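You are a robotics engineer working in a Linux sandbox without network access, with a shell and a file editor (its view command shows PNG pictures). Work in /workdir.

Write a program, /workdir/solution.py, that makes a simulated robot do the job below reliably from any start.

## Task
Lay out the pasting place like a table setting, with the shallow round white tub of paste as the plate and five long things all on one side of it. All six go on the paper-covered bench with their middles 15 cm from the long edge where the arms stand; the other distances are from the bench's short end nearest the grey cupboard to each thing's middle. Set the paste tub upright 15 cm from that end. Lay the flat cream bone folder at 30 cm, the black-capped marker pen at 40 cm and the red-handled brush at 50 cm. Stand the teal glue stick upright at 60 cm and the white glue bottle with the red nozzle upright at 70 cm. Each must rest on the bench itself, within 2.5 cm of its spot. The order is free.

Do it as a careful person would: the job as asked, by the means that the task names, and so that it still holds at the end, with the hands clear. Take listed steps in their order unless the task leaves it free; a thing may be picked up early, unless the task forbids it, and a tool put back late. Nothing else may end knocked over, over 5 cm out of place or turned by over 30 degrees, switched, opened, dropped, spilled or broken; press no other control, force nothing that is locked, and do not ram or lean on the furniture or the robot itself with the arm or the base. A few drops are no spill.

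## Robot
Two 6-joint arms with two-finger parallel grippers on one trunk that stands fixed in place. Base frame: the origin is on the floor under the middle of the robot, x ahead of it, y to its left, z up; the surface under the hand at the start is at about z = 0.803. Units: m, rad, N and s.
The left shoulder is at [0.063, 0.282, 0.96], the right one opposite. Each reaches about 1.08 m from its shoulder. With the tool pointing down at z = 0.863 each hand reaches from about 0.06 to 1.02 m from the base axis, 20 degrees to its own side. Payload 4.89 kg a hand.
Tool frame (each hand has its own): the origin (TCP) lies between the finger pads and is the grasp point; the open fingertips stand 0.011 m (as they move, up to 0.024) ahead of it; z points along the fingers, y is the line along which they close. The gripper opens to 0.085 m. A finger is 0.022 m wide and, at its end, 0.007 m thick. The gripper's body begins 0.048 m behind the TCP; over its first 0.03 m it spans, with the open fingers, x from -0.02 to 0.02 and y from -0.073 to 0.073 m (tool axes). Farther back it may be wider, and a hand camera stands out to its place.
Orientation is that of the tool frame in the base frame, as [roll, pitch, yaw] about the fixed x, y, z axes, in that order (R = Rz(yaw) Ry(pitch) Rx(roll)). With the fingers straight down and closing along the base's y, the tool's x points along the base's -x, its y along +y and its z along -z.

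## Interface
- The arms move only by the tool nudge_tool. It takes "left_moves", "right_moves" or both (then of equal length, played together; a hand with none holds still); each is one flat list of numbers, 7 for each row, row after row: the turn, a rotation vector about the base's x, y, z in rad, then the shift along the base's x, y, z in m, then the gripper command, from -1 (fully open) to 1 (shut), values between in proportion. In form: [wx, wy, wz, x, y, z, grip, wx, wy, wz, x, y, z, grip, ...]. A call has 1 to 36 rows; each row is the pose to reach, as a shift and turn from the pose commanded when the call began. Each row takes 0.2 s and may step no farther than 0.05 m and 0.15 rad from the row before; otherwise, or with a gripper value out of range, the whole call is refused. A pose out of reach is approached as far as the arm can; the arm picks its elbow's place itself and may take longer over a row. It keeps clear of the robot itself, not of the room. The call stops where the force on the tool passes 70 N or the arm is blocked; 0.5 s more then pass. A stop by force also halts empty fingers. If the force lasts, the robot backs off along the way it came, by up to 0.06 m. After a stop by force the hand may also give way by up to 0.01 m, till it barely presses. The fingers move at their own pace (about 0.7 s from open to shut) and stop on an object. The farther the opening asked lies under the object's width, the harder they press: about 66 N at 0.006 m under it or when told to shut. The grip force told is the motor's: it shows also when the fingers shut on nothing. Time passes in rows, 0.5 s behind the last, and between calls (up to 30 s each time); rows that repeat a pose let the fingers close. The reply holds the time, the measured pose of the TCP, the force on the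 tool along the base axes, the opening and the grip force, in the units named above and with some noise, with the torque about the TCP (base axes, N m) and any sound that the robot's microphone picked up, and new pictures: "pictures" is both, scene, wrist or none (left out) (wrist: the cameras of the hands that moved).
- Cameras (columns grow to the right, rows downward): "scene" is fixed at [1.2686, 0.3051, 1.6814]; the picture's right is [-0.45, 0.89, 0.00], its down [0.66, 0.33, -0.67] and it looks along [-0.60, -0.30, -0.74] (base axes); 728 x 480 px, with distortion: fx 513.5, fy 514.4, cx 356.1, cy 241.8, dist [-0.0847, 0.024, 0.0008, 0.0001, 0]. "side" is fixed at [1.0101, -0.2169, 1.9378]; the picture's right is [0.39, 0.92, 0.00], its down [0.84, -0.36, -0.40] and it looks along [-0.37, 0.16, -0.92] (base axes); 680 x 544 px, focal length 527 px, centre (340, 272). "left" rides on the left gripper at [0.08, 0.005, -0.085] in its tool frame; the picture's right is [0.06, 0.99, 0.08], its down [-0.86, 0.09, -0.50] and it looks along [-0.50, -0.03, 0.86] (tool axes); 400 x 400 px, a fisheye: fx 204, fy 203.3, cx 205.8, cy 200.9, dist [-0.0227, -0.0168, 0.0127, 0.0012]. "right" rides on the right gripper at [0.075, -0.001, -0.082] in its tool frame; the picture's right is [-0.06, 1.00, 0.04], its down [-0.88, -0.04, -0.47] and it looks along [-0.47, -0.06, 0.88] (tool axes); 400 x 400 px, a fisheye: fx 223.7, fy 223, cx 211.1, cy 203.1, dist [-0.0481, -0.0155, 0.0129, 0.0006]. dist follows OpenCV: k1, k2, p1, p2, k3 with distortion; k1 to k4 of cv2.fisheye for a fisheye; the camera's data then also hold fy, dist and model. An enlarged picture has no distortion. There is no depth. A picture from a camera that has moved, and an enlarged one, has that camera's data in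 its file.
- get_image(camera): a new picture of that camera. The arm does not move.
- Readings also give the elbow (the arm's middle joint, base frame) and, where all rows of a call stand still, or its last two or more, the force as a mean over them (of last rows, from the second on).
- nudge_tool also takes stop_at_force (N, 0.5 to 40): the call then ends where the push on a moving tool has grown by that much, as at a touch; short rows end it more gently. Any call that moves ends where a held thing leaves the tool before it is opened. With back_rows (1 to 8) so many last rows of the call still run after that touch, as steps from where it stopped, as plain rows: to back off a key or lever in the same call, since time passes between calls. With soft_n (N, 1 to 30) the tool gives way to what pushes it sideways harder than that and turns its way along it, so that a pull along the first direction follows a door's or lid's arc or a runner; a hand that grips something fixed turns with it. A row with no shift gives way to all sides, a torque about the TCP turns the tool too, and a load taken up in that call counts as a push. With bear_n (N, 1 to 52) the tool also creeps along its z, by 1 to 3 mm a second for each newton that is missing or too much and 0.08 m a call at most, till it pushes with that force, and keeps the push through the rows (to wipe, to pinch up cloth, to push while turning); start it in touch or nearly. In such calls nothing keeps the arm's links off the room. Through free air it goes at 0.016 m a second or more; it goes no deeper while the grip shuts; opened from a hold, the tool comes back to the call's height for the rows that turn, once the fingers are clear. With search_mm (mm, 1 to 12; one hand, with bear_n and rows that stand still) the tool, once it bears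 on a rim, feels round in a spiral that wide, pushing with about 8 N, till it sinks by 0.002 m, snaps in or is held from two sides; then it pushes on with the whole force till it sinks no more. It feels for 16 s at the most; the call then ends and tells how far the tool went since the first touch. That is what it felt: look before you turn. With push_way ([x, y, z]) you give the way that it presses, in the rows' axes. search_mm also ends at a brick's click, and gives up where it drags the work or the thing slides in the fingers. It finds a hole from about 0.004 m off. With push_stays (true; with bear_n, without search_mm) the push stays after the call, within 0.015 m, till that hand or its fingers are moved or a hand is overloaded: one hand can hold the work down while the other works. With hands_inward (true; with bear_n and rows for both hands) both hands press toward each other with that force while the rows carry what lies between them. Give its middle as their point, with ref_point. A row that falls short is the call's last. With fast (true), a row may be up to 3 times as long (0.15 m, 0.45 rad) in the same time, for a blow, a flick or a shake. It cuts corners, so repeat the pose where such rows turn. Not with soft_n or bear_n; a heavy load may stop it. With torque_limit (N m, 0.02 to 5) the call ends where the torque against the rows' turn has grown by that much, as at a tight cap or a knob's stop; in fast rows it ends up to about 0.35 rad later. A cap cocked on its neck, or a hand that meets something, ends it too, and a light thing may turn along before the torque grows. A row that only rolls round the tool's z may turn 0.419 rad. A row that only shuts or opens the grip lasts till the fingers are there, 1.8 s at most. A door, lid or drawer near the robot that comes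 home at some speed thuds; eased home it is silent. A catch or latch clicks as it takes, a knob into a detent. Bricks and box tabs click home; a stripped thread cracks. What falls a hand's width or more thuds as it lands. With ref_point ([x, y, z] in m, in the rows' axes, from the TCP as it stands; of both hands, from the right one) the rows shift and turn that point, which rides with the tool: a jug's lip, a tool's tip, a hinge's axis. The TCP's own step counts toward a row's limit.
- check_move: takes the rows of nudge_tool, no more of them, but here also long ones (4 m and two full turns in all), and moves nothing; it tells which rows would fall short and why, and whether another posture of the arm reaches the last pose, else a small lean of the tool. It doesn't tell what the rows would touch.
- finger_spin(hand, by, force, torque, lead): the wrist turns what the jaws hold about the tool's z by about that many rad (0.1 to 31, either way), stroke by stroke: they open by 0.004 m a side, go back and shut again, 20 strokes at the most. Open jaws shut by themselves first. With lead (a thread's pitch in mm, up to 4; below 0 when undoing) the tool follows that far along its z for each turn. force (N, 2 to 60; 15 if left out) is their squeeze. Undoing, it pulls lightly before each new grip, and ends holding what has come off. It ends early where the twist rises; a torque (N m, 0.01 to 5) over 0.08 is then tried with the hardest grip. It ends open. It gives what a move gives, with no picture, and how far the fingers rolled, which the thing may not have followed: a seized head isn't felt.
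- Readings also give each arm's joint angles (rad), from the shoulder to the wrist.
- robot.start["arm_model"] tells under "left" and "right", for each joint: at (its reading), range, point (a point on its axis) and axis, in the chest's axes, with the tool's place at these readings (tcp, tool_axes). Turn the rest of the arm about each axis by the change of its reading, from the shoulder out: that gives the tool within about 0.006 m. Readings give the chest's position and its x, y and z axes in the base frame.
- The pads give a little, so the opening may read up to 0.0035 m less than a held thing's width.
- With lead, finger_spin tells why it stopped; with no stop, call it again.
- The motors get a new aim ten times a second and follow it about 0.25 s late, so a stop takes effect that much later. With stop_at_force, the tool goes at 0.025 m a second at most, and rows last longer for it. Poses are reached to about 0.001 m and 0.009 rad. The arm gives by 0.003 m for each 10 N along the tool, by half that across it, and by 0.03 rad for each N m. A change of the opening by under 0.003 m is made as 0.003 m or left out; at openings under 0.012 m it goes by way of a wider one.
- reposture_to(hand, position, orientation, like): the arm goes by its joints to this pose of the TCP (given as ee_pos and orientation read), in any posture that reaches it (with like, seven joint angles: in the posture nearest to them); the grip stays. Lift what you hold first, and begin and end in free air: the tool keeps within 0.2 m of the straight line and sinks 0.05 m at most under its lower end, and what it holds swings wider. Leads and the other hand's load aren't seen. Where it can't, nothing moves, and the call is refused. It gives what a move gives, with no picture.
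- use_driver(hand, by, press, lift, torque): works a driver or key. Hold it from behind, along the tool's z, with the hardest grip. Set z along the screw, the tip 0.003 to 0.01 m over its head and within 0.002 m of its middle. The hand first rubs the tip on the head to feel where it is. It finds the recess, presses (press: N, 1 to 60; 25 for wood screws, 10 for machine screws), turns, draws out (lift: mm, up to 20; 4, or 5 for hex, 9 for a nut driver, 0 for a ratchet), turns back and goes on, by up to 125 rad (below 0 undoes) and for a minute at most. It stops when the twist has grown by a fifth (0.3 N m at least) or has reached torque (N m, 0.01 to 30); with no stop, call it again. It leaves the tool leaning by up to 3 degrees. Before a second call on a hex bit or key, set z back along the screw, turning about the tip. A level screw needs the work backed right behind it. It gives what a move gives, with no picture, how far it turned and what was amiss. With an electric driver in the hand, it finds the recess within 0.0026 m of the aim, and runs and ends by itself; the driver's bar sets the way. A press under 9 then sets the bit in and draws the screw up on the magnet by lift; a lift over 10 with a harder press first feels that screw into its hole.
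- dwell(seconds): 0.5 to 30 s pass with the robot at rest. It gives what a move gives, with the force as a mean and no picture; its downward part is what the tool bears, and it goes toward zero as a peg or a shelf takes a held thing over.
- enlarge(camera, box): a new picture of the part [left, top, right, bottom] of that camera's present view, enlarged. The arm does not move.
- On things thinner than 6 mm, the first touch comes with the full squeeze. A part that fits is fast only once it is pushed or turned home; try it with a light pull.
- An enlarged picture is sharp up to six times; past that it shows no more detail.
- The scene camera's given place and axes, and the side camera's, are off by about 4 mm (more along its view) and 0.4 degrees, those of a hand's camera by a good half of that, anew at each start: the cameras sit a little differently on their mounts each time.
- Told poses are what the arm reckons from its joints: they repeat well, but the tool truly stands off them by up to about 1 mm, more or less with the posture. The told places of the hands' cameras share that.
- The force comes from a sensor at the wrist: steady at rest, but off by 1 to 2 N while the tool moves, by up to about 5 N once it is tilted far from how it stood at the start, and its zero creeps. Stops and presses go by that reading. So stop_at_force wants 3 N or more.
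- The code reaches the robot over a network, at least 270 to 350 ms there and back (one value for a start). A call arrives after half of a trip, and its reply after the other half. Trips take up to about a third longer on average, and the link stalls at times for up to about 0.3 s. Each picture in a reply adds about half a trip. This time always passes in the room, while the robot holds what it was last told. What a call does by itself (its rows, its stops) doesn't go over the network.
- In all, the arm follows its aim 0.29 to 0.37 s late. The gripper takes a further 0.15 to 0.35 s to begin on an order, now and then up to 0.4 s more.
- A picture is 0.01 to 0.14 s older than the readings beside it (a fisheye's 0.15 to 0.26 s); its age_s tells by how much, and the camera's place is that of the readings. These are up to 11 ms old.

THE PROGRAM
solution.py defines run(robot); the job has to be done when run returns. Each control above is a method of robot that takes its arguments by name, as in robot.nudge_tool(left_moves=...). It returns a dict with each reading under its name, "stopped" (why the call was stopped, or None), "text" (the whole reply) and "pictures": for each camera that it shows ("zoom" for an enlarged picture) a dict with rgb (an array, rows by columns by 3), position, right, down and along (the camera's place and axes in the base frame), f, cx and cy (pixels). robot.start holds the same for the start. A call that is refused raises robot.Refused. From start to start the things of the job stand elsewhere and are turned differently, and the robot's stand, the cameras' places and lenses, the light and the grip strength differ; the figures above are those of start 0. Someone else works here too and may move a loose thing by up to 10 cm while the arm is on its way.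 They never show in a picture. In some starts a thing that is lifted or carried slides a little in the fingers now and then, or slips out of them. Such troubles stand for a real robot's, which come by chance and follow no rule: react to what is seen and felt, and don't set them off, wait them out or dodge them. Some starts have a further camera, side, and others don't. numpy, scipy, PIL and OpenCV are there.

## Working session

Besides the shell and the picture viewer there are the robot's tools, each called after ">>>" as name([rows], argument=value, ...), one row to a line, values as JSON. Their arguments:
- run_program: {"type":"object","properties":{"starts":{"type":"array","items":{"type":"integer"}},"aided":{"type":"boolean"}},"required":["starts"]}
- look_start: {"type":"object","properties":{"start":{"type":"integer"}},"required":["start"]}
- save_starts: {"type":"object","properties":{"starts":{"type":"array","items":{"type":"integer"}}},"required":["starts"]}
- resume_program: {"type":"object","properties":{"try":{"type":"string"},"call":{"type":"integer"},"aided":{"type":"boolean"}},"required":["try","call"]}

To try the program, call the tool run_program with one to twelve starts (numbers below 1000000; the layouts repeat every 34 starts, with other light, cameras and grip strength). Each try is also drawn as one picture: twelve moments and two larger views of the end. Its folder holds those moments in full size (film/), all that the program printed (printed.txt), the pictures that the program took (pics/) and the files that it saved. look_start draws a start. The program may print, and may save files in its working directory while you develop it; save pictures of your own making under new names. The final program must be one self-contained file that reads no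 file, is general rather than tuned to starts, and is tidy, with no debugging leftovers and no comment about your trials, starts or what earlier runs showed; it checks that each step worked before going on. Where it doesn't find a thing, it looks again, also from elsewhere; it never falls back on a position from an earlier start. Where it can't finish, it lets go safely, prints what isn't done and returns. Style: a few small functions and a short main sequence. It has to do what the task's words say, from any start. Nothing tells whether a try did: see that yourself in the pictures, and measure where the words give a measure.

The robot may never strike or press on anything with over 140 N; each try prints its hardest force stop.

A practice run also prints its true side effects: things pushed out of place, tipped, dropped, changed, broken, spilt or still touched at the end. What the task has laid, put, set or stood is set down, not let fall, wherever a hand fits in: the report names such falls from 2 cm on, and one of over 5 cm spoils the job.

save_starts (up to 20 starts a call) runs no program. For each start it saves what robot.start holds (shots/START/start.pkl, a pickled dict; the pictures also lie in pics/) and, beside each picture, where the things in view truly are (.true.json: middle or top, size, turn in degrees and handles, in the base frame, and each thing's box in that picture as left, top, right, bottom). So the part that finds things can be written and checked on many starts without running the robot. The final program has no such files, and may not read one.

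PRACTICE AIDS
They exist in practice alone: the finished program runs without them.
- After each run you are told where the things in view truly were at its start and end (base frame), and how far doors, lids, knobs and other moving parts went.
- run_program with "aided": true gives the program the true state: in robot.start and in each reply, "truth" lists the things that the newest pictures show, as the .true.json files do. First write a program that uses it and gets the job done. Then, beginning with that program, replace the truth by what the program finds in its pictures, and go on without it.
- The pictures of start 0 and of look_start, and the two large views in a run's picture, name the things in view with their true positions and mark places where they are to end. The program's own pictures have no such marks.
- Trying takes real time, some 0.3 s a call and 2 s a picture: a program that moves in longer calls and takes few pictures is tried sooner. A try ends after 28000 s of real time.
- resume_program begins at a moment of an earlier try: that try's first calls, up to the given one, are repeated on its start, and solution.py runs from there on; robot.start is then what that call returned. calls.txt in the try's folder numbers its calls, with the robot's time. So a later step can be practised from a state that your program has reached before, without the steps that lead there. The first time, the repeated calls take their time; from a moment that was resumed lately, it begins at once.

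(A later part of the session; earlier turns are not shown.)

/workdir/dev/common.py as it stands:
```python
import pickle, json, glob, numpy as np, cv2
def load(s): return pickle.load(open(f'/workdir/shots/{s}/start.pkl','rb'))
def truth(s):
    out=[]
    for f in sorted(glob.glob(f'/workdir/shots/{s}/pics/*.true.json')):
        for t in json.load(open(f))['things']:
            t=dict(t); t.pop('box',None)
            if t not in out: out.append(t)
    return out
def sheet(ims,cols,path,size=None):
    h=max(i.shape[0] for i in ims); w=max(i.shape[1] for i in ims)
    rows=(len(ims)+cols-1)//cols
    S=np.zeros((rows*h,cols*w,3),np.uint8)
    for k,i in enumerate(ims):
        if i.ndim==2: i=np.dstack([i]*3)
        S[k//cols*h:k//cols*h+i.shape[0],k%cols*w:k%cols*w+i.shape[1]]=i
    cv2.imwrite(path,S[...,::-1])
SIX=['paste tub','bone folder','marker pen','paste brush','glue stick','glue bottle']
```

View /workdir/out/scene0.png

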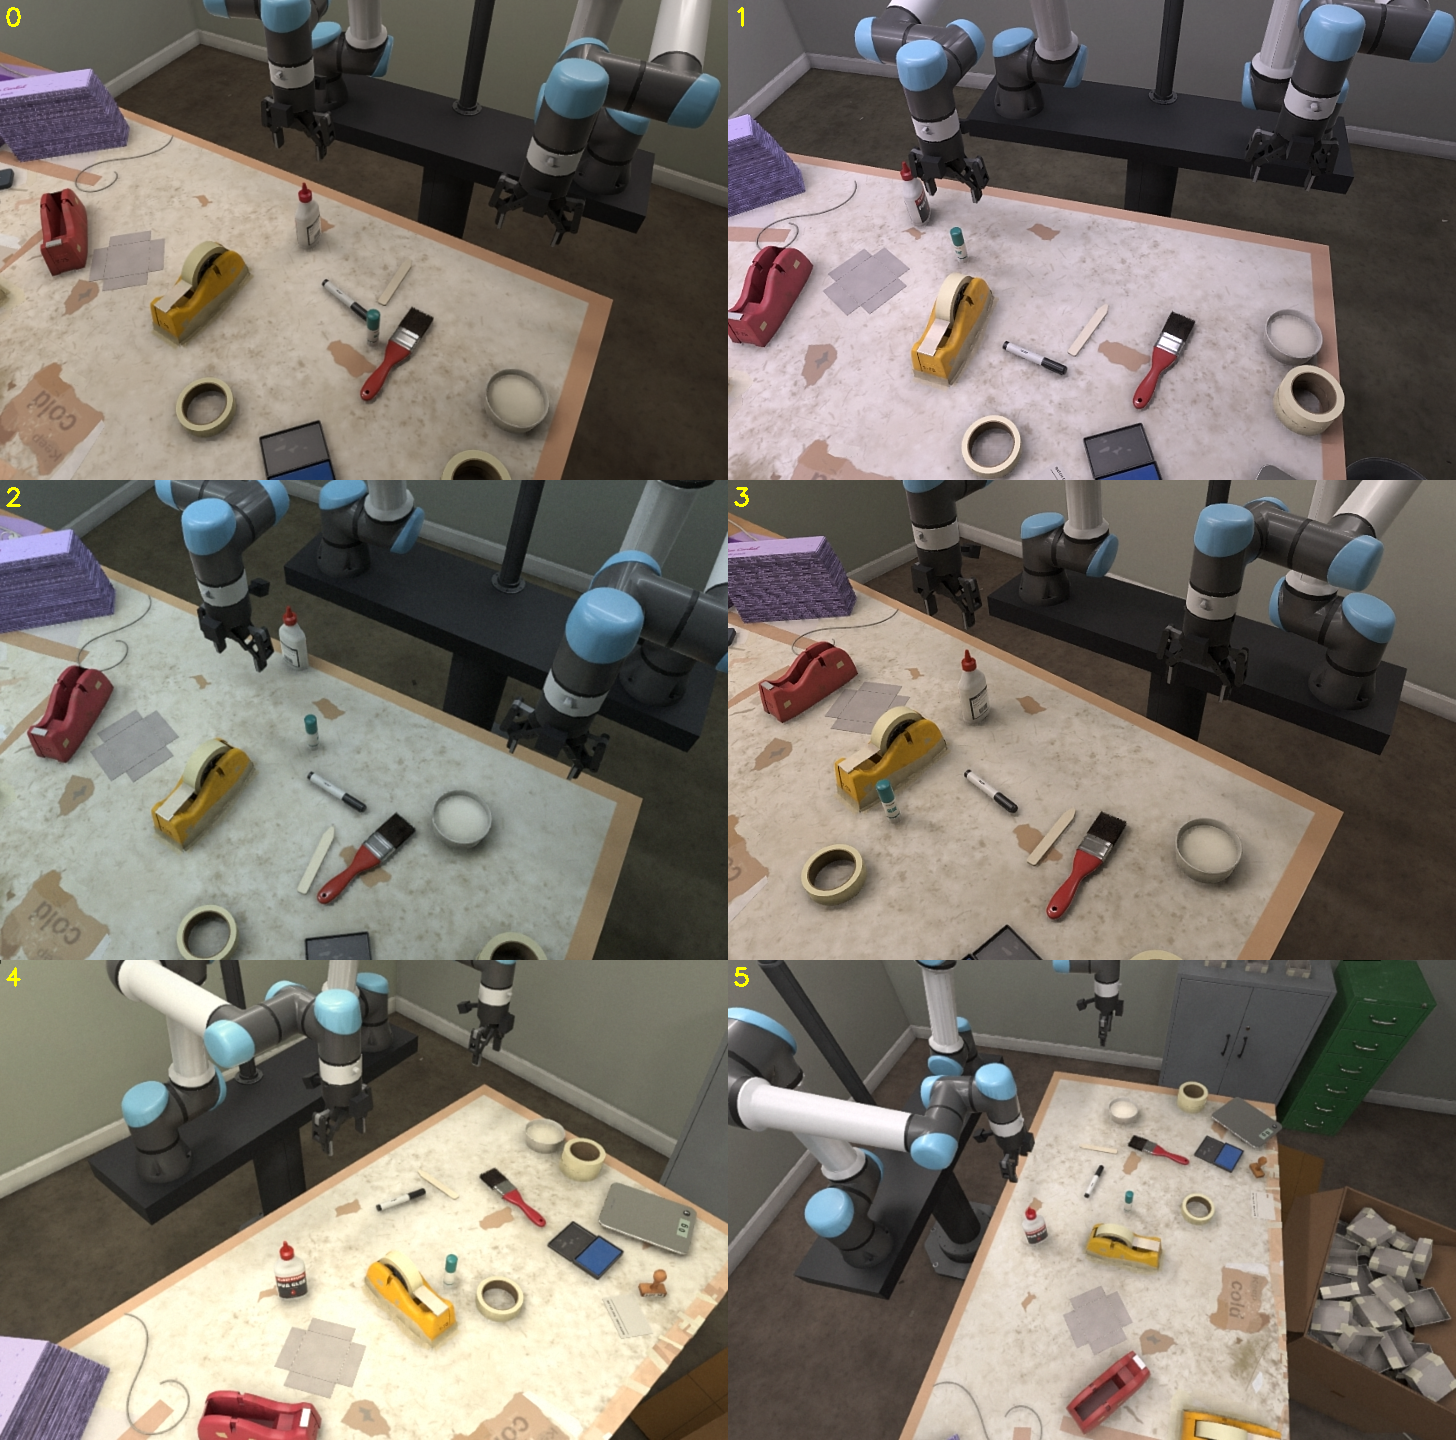

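View /workdir/out/scene6.png

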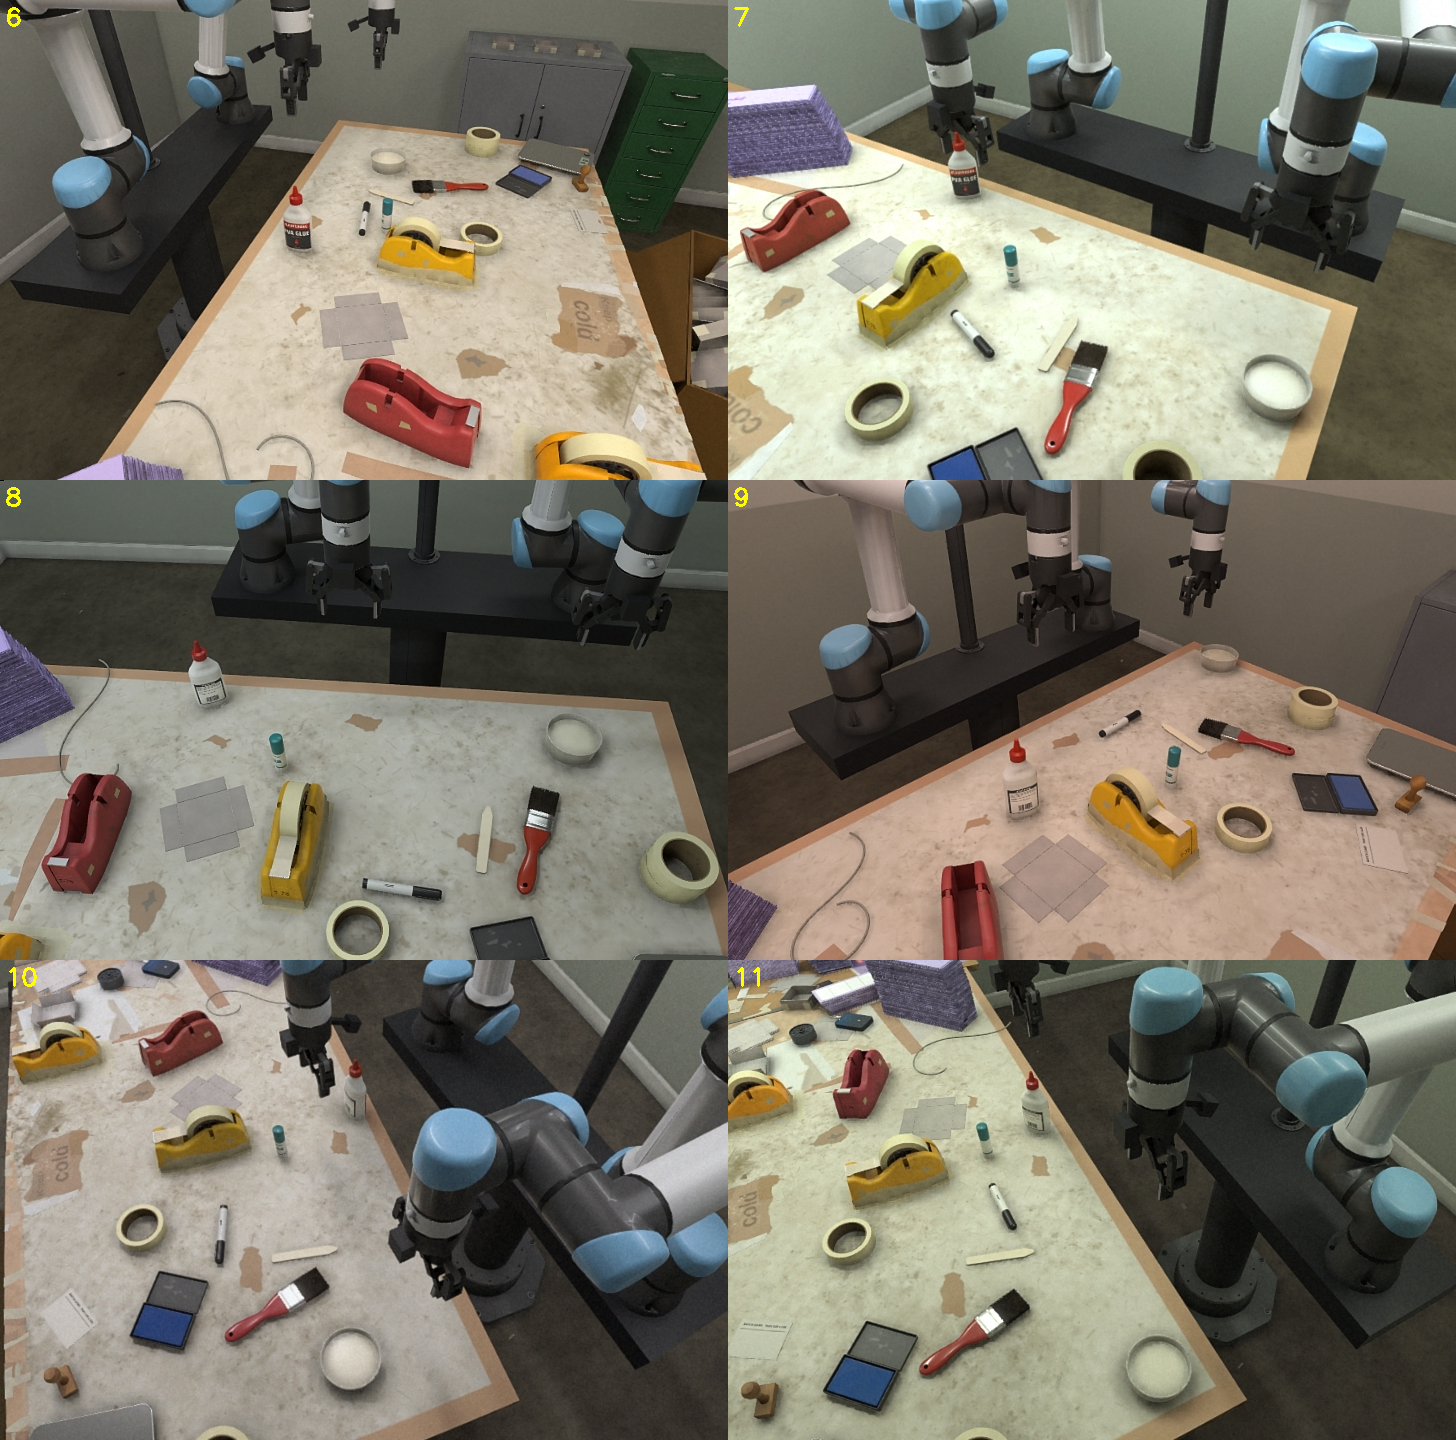

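View /workdir/out/scene18.png

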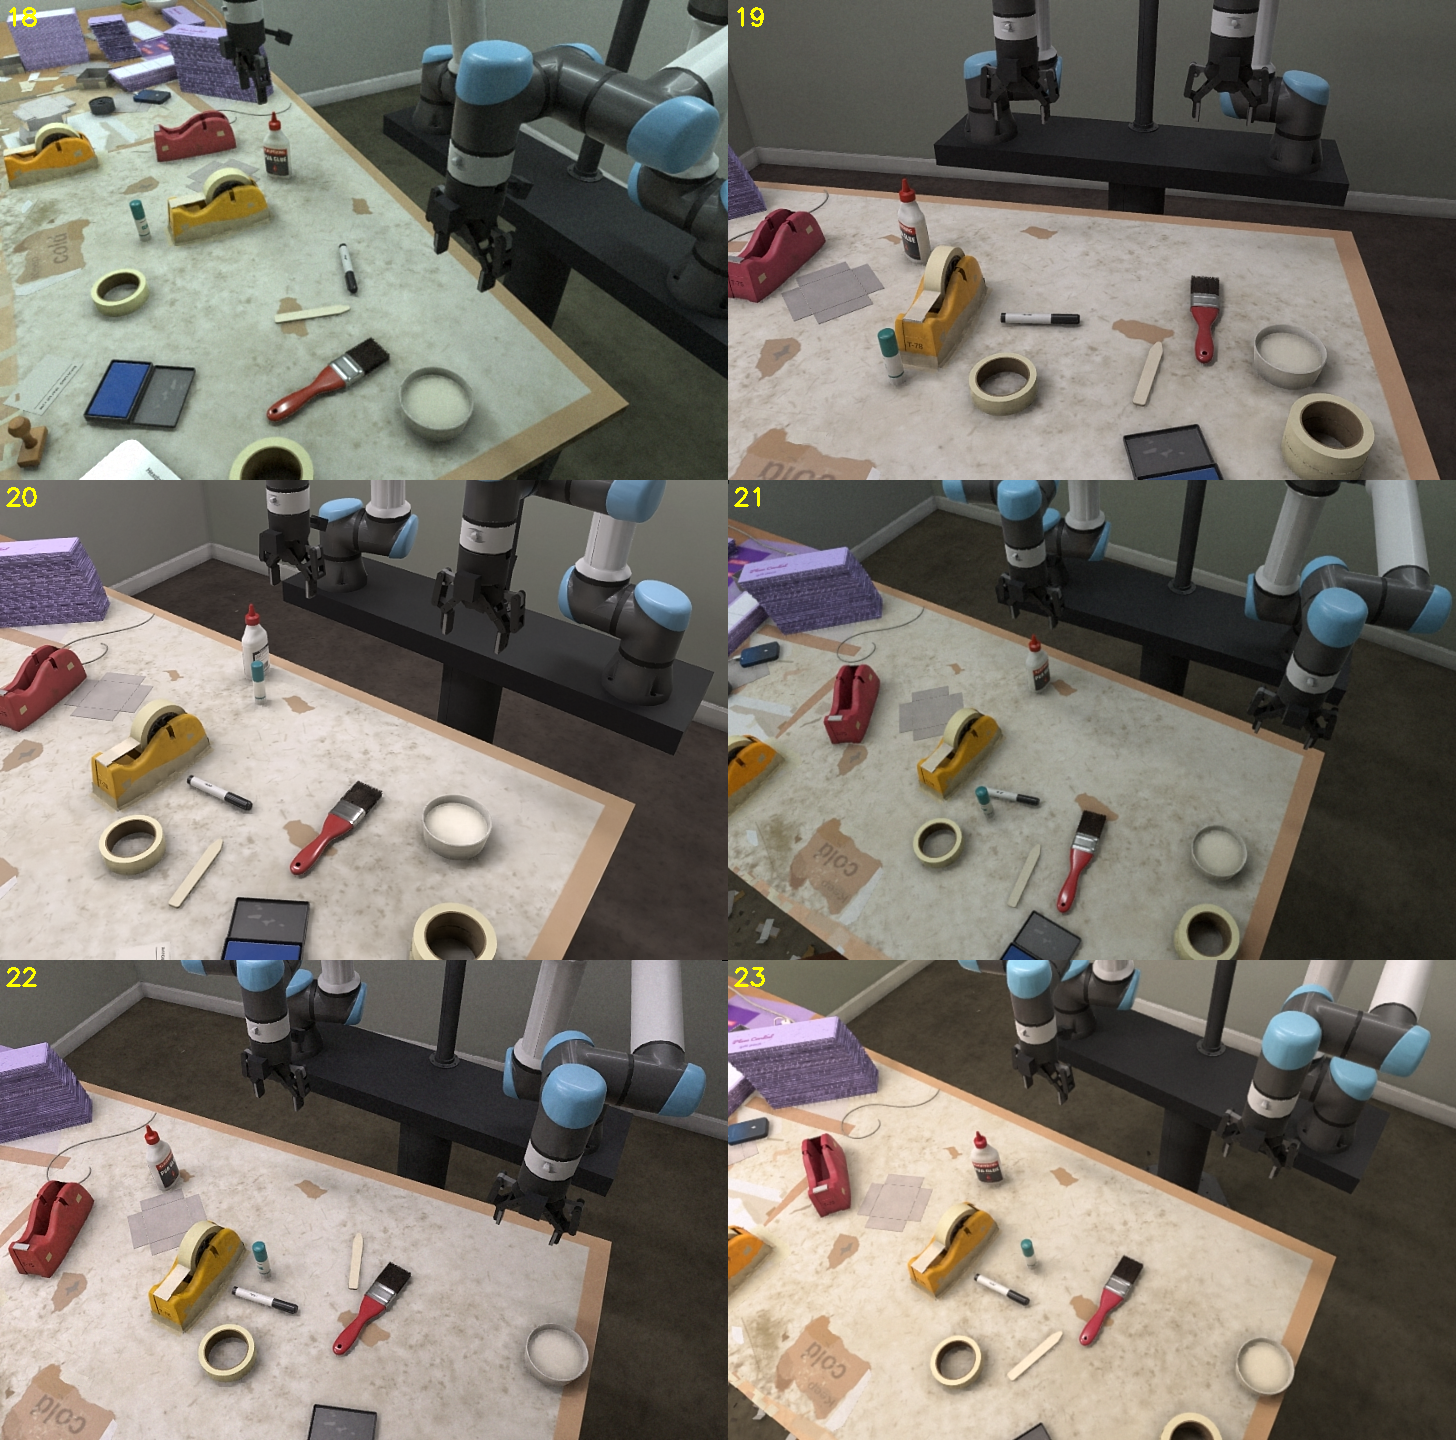

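View /workdir/out/scene24.png

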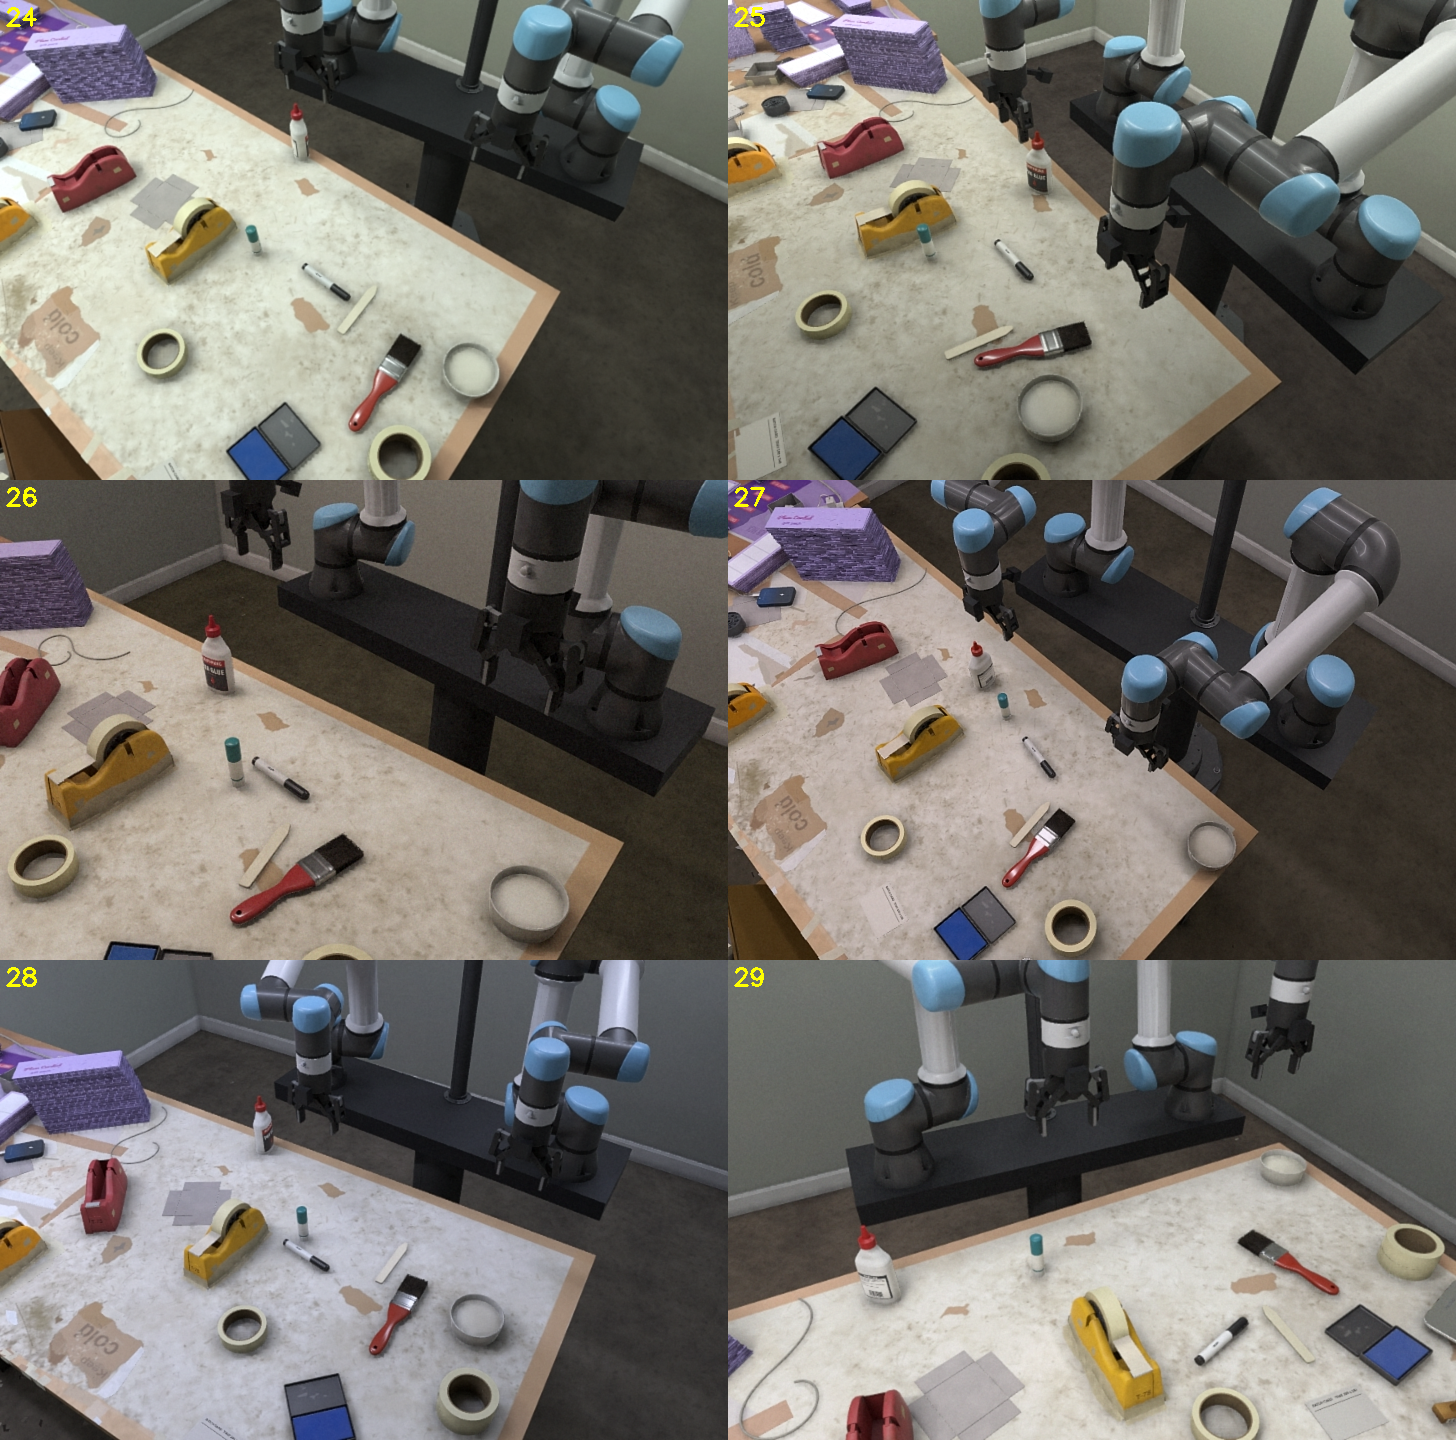

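```bash
cd /workdir && cat > solution.py <<'E'
import numpy as np, pickle, time
from scipy.spatial.transform import Rotation as Rot
SIX=['paste tub','bone folder','marker pen','paste brush','glue stick','glue bottle']
DOWN=np.diag([-1.,1,-1])
def run(robot):
    st=robot.start
    print(type(st['truth']), str(st['truth'])[:1500])
    T={t['name']:t for t in (st['truth'] if isinstance(st['truth'],list) else st['truth']['things'])}
    pose={h:(np.array(st[h+'_ee_pos']),Rot.from_euler('xyz',st[h+'_orientation']).as_matrix()) for h in('left','right')}
    def move(h,p,R,g=-1,**k):
        p0,R0=pose[h]; w=Rot.from_matrix(R@R0.T).as_rotvec(); d=np.array(p)-p0
        n=int(max(np.linalg.norm(w)/.14,np.linalg.norm(d)/.04))+1
        rows=[float(v) for i in range(1,n+1) for v in [*(w*i/n),*(d*i/n),g]]
        t=time.time()
        r=robot.nudge_tool(**{h+'_moves':rows},**k); pose[h]=(np.array(p),R)
        print('move',h,p,r[h+'_ee_pos'],r['stopped'],r['t'],round(time.time()-t,1))
        return r
    shots={}
    r=robot.check_move(left_moves=[0,0,0,.4,-.25,-.2,-1]); print({k:v for k,v in r.items()})
    r=robot.check_move(left_moves=[0,0,0,.1,-.05,-.1,-1]); print({k:v for k,v in r.items()})
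    r=robot.check_move(left_moves=[0,0,3.1,.1,-.05,-.1,-1]); print({k:v for k,v in r.items()})
    r=move('left',[.45,.55,1.15],DOWN); print(r['text'])
    r=move('right',[.45,-.6,1.15],DOWN)
    for cam in('scene','side'):
        c=st['pictures'][cam]
        for n in SIX:
            d=np.array(T[n]['centre'])-c['position']; z=d@c['along']
            u=c['cx']+c['f']*(d@c['right'])/z; v=c['cy']+c['f']*(d@c['down'])/z
            t=time.time()
            r=robot.enlarge(camera=cam,box=[int(u-55),int(v-55),int(u+55),int(v+55)])
            shots[cam,n]=r['pictures']['zoom']
            print(time.time()-t,{k:(v if k!='rgb' else v.shape) for k,v in r['pictures']['zoom'].items()})
    print(r['text'], r.keys())
    r=robot.enlarge(camera='scene',box=[0,0,728,480]); shots['scene','all']=r['pictures']['zoom']; print({k:(v if k!='rgb' else v.shape) for k,v in r['pictures']['zoom'].items()})
    for n in SIX:
        c=T[n]['centre']
        move('left',[c[0],c[1],1.1],DOWN)
        r=move('left',[c[0],c[1],max(.95,T[n]['foot_top_z'][1]+.05)],DOWN,pictures='wrist')
        shots['left',n]=r['pictures']['left']
        t=time.time()
        r=robot.enlarge(camera='left',box=[70,50,330,310]); shots['leftzoom',n]=r['pictures']['zoom']
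        print(time.time()-t,{k:(v if k!='rgb' else v.shape) for k,v in r['pictures']['zoom'].items()})
        move('left',[c[0],c[1],1.1],DOWN)
    pickle.dump(shots,open('shots.pkl','wb'))
E
```

```text
(no output)
```

>>> run_program(starts=[3], aided=true)

```text
start 3: the program ran to its end; ended at 57 s after 42 calls; force stops 0; side effects: none; picture: runs/003_start3/film.png
truly, at the start (base frame, m): paste tub middle [0.667, 0.32, 0.825], turned -59.0 degrees; bare bench strip top [0.505, -0.12, 0.804], turned 85.0 degrees; bone folder middle [0.763, 0.071, 0.807], turned 179.0 degrees; marker pen middle [0.745, -0.083, 0.814], turned 80.0 degrees; paste brush middle [0.786, 0.15, 0.813], turned -177.0 degrees; glue stick middle [0.884, -0.198, 0.853], turned 152.0 degrees; glue bottle middle [0.584, -0.246, 0.892], turned 1.0 degrees; tape roll middle [0.764, -0.284, 0.877], turned to 0.0 degrees (shut 0.0, open 360.0); tape dispenser middle [0.796, -0.288, 0.852], turned -7.0 degrees; tape strip end middle [0.844, -0.294, 0.887], turned -7.0 degrees; blank wall middle [0.667, -0.416, 0.805], turned to 0.0 degrees (shut 0.0, open 90.0); tape strip middle [0.874, -0.298, 0.887], turned -7.0 degrees; greyboard blank middle [0.69, -0.477, 0.805], turned 111.0 degrees; blank wall middle [0.628, -0.501, 0.805], turned to 0.0 degrees (shut 0.0, open 90.0); blank wall middle [0.752, -0.454, 0.805], turned to 0.0 degrees (shut 0.0, open 90.0); blank wall middle [0.714, -0.539, 0.805], turned to 0.0 degrees (shut 0.0, open 90.0)
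truly, at the end (base frame, m): paste tub middle [0.667, 0.32, 0.825], turned -59.0 degrees; bare bench strip top [0.505, -0.12, 0.804], turned 85.0 degrees; bone folder middle [0.763, 0.071, 0.807], turned 179.0 degrees; marker pen middle [0.745, -0.083, 0.814], turned 80.0 degrees; paste brush middle [0.786, 0.15, 0.813], turned -177.0 degrees; glue stick middle [0.884, -0.198, 0.853], turned 152.0 degrees; glue bottle middle [0.584, -0.246, 0.892], turned 1.0 degrees; grey cord middle [0.534, -0.771, 0.806]; blank wall middle [0.628, -0.501, 0.805], turned to 0.0 degrees (shut 0.0, open 90.0); tape dispenser middle [0.723, -0.63, 0.851], turned -3.0 degrees; greyboard blank middle [0.69, -0.477, 0.805], turned 111.0 degrees; blank wall middle [0.714, -0.539, 0.805], turned to 0.0 degrees (shut 0.0, open 90.0); blank wall middle [0.667, -0.416, 0.805], turned to 0.0 degrees (shut 0.0, open 90.0); tape roll middle [0.764, -0.284, 0.877], turned to 0.0 degrees (shut 0.0, open 360.0)
truly, parts that move: tape roll turns from 0 (shut) to 360 (open) degrees: 0 at the start, 0 to 0 on the way, 0 at the end; blank wall turns from 0 (shut) to 90 (open) degrees: 0 at the start, 0 to 0 on the way, 0 at the end; blank wall turns from 0 (shut) to 90 (open) degrees: 0 at the start, 0 to 0 on the way, 0 at the end; blank wall turns from 0 (shut) to 90 (open) degrees: 0 at the start, 0 to 0 on the way, 0 at the end; blank wall turns from 0 (shut) to 90 (open) degrees: 0 at the start, 0 to 0 on the way, 0 at the end; blank wall turns from 0 (shut) to 90 (open) degrees: 0 at the start, 0 to 0 on the way, 0 at the end
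b': (400, 400, 3)}
move left [0.667, 0.32, 1.1] [0.6673, 0.3205, 1.1002] None 23.4 1.5
move left [0.763, 0.071, 1.1] [0.763, 0.0702, 1.1002] None 25.9 2.1
move left [0.763, 0.071, 0.95] [0.763, 0.0708, 0.9498] None 27.8 1.8
0.7585487365722656 {'position': array([0.6814, 0.0711, 1.0374]), 'right': array([-0.0306,  0.9978, -0.0582]), 'down': array([0.9304, 0.0497, 0.3631]), 'along': array([ 0.3652, -0.043 , -0.9299]), 'f': 205.9, 'cx': 195.0, 'cy': 248.0, 'age_s': 0.202, 'rgb': (400, 400, 3)}
move left [0.763, 0.071, 1.1] [0.7629, 0.0714, 1.1006] None 30.4 1.5
move left [0.745, -0.083, 1.1] [0.7471, -0.0538, 1.0994] None 32.3 1.7
move left [0.745, -0.083, 0.95] [0.7476, -0.053, 0.9494] None 34.4 1.9
0.8042149543762207 {'position': array([ 0.6662, -0.0528,  1.0368]), 'right': array([-0.0303,  0.9978, -0.0582]), 'down': array([0.9306, 0.0494, 0.3628]), 'along': array([ 0.3649, -0.0431, -0.93  ]), 'f': 205.9, 'cx': 195.0, 'cy': 248.0, 'age_s': 0.185, 'rgb': (400, 400, 3)}
move left [0.745, -0.083, 1.1] [0.7475, -0.0532, 1.0996] None 37.0 1.6
move left [0.786, 0.15, 1.1] [0.788, 0.1797, 1.0998] None 39.2 2.1
move left [0.786, 0.15, 0.95] [0.7882, 0.18, 0.95] None 41.1 1.9
0.8958945274353027 {'position': array([0.7069, 0.1803, 1.0374]), 'right': array([-0.0305,  0.9978, -0.0581]), 'down': array([0.9303, 0.0495, 0.3632]), 'along': array([ 0.3653, -0.043 , -0.9299]), 'f': 205.9, 'cx': 195.0, 'cy': 248.0, 'age_s': 0.203, 'rgb': (400, 400, 3)}
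move left [0.786, 0.15, 1.1] [0.7882, 0.18, 1.0993] None 43.8 1.5
move left [0.884, -0.198, 1.1] [0.8185, 0.0683, 1.0988] None 45.6 1.7
move left [0.884, -0.198, 0.9510000000000001] [0.8189, 0.0688, 0.95] None 47.5 1.9
0.7931511402130127 {'position': array([0.7369, 0.0692, 1.0364]), 'right': array([-0.0312,  0.9975, -0.0638]), 'down': array([0.928 , 0.0526, 0.3689]), 'along': array([ 0.3714, -0.0476, -0.9273]), 'f': 205.9, 'cx': 195.0, 'cy': 248.0, 'age_s': 0.187, 'rgb': (400, 400, 3)}
move left [0.884, -0.198, 1.1] [0.8187, 0.0688, 1.0987] None 50.2 1.6
move left [0.584, -0.246, 1.1] [0.5186, 0.0206, 1.0984] None 53.0 2.4
move left [0.584, -0.246, 1.029] [0.5187, 0.021, 1.0281] None 54.4 1.5
0.789668083190918 {'position': array([0.4364, 0.0218, 1.1146]), 'right': array([-0.0311,  0.9975, -0.0639]), 'down': array([0.9281, 0.0525, 0.3687]), 'along': array([ 0.3711, -0.0478, -0.9274]), 'f': 205.9, 'cx': 195.0, 'cy': 248.0, 'age_s': 0.207, 'rgb': (400, 400, 3)}
move left [0.584, -0.246, 1.1] [0.5184, 0.0211, 1.0987] None 56.7 1.2
```

```bash
cd /workdir; ls runs/003_start3 runs/003_start3/pics | head -60; head -c 9000 runs/003_start3/printed.txt | cut -c1-900 | tail -n +2; head -5 runs/003_start3/calls.txt | cut -c1-300; cd dev; python3 -c "
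from common import *
S=pickle.load(open('../runs/003_start3/shots.pkl','rb'))
sheet([cv2.resize(S[c,n]['rgb'],(400,400)) for c in('scene','side') for n in SIX],4,'../out/a.png')
sheet([cv2.resize(S[c,n]['rgb'],(400,400)) for c in('left','leftzoom') for n in SIX[:4]],4,'../out/b.png')
"
```

```text
runs/003_start3:
calls.txt
film
film.png
pics
printed.txt
shots.pkl
solution.py

runs/003_start3/pics:
000_left.json
000_left.png
000_right.json
000_right.png
000_scene.json
000_scene.png
000_side.json
000_side.png
007_zoom.json
007_zoom.png
008_zoom.json
008_zoom.png
009_zoom.json
009_zoom.png
010_zoom.json
010_zoom.png
011_zoom.json
011_zoom.png
012_zoom.json
012_zoom.png
013_zoom.json
013_zoom.png
014_zoom.json
014_zoom.png
015_zoom.json
015_zoom.png
016_zoom.json
016_zoom.png
018_zoom.json
018_zoom.png
019_zoom.json
019_zoom.png
020_zoom.json
020_zoom.png
023_left.json
023_left.png
024_zoom.json
024_zoom.png
028_left.json
028_left.png
029_zoom.json
029_zoom.png
033_left.json
033_left.png
034_zoom.json
034_zoom.png
038_left.json
038_left.png
039_zoom.json
039_zoom.png
{'stopped': None, 'text': 'left hand would fall short: row 1 (row 1: joint 3 at its end (1 is at the shoulder); short by 0.068 m and 0.0 rad; no clear posture reaches the last pose from here)', 'left hand would fall short': 'row 1 (row 1: joint 3 at its end (1 is at the shoulder); short by 0.068 m and 0.0 rad; no clear posture reaches the last pose from here)', 'truth': [{'name': 'paste tub', 'centre': [0.667, 0.32, 0.825], 'size': [0.112, 0.109, 0.04], 'yaw': -59.0, 'tilt': 0, 'foot_top_z': [0.804, 0.845]}, {'name': 'bare bench strip', 'top': [0.505, -0.12, 0.804], 'size': [1.12, 0.23], 'yaw': 85.0}, {'name': 'bone folder', 'centre': [0.763, 0.071, 0.807], 'size': [0.14, 0.022, 0.006], 'yaw': 179.0, 'tilt': 0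, 'foot_top_z': [0.804, 0.81]}, {'name': 'marker pen', 'centre': [0.745, -0.083, 0.814], 'size': [0.135, 0.02, 0.018], 'yaw': 80.0, 'tilt': 0, 'foot_top_z': [0.804, 0.823]}, {'name'
{'stopped': None, 'text': 'every row is in reach', 'every row is in reach': '', 'truth': [{'name': 'paste tub', 'centre': [0.667, 0.32, 0.825], 'size': [0.112, 0.109, 0.04], 'yaw': -59.0, 'tilt': 0, 'foot_top_z': [0.804, 0.845]}, {'name': 'bare bench strip', 'top': [0.505, -0.12, 0.804], 'size': [1.12, 0.23], 'yaw': 85.0}, {'name': 'bone folder', 'centre': [0.763, 0.071, 0.807], 'size': [0.14, 0.022, 0.006], 'yaw': 179.0, 'tilt': 0, 'foot_top_z': [0.804, 0.81]}, {'name': 'marker pen', 'centre': [0.745, -0.083, 0.814], 'size': [0.135, 0.02, 0.018], 'yaw': 80.0, 'tilt': 0, 'foot_top_z': [0.804, 0.823]}, {'name': 'paste brush', 'centre': [0.786, 0.15, 0.813], 'size': [0.22, 0.051, 0.017], 'yaw': -177.0, 'tilt': 0, 'foot_top_z': [0.804, 0.821], 'handles': [[0.851, 0.153, 0.812]]}, {'name': 'glue stick', 'centre': [0.884, -0.198, 0.853], 'size': [0.025, 0.024, 0.097], 'yaw': 152.0, 'tilt': 0,
{'stopped': None, 'text': 'left hand would fall short: row 1 (row 1: joint 6 at its end (1 is at the shoulder); short by 0.012 m and 0.244 rad; another posture of the arm reaches the last pose)', 'left hand would fall short': 'row 1 (row 1: joint 6 at its end (1 is at the shoulder); short by 0.012 m and 0.244 rad; another posture of the arm reaches the last pose)', 'truth': [{'name': 'paste tub', 'centre': [0.667, 0.32, 0.825], 'size': [0.112, 0.109, 0.04], 'yaw': -59.0, 'tilt': 0, 'foot_top_z': [0.804, 0.845]}, {'name': 'bare bench strip', 'top': [0.505, -0.12, 0.804], 'size': [1.12, 0.23], 'yaw': 85.0}, {'name': 'bone folder', 'centre': [0.763, 0.071, 0.807], 'size': [0.14, 0.022, 0.006], 'yaw': 179.0, 'tilt':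 0, 'foot_top_z': [0.804, 0.81]}, {'name': 'marker pen', 'centre': [0.745, -0.083, 0.814], 'size': [0.135, 0.02, 0.018], 'yaw': 80.0, 'tilt': 0, 'foot_top_z': [0.804, 0.823]}, {'n
1 0.2 s check_move
2 0.6 s check_move
3 0.9 s check_move
4 4.0 s nudge_tool
5 7.0 s nudge_tool
```

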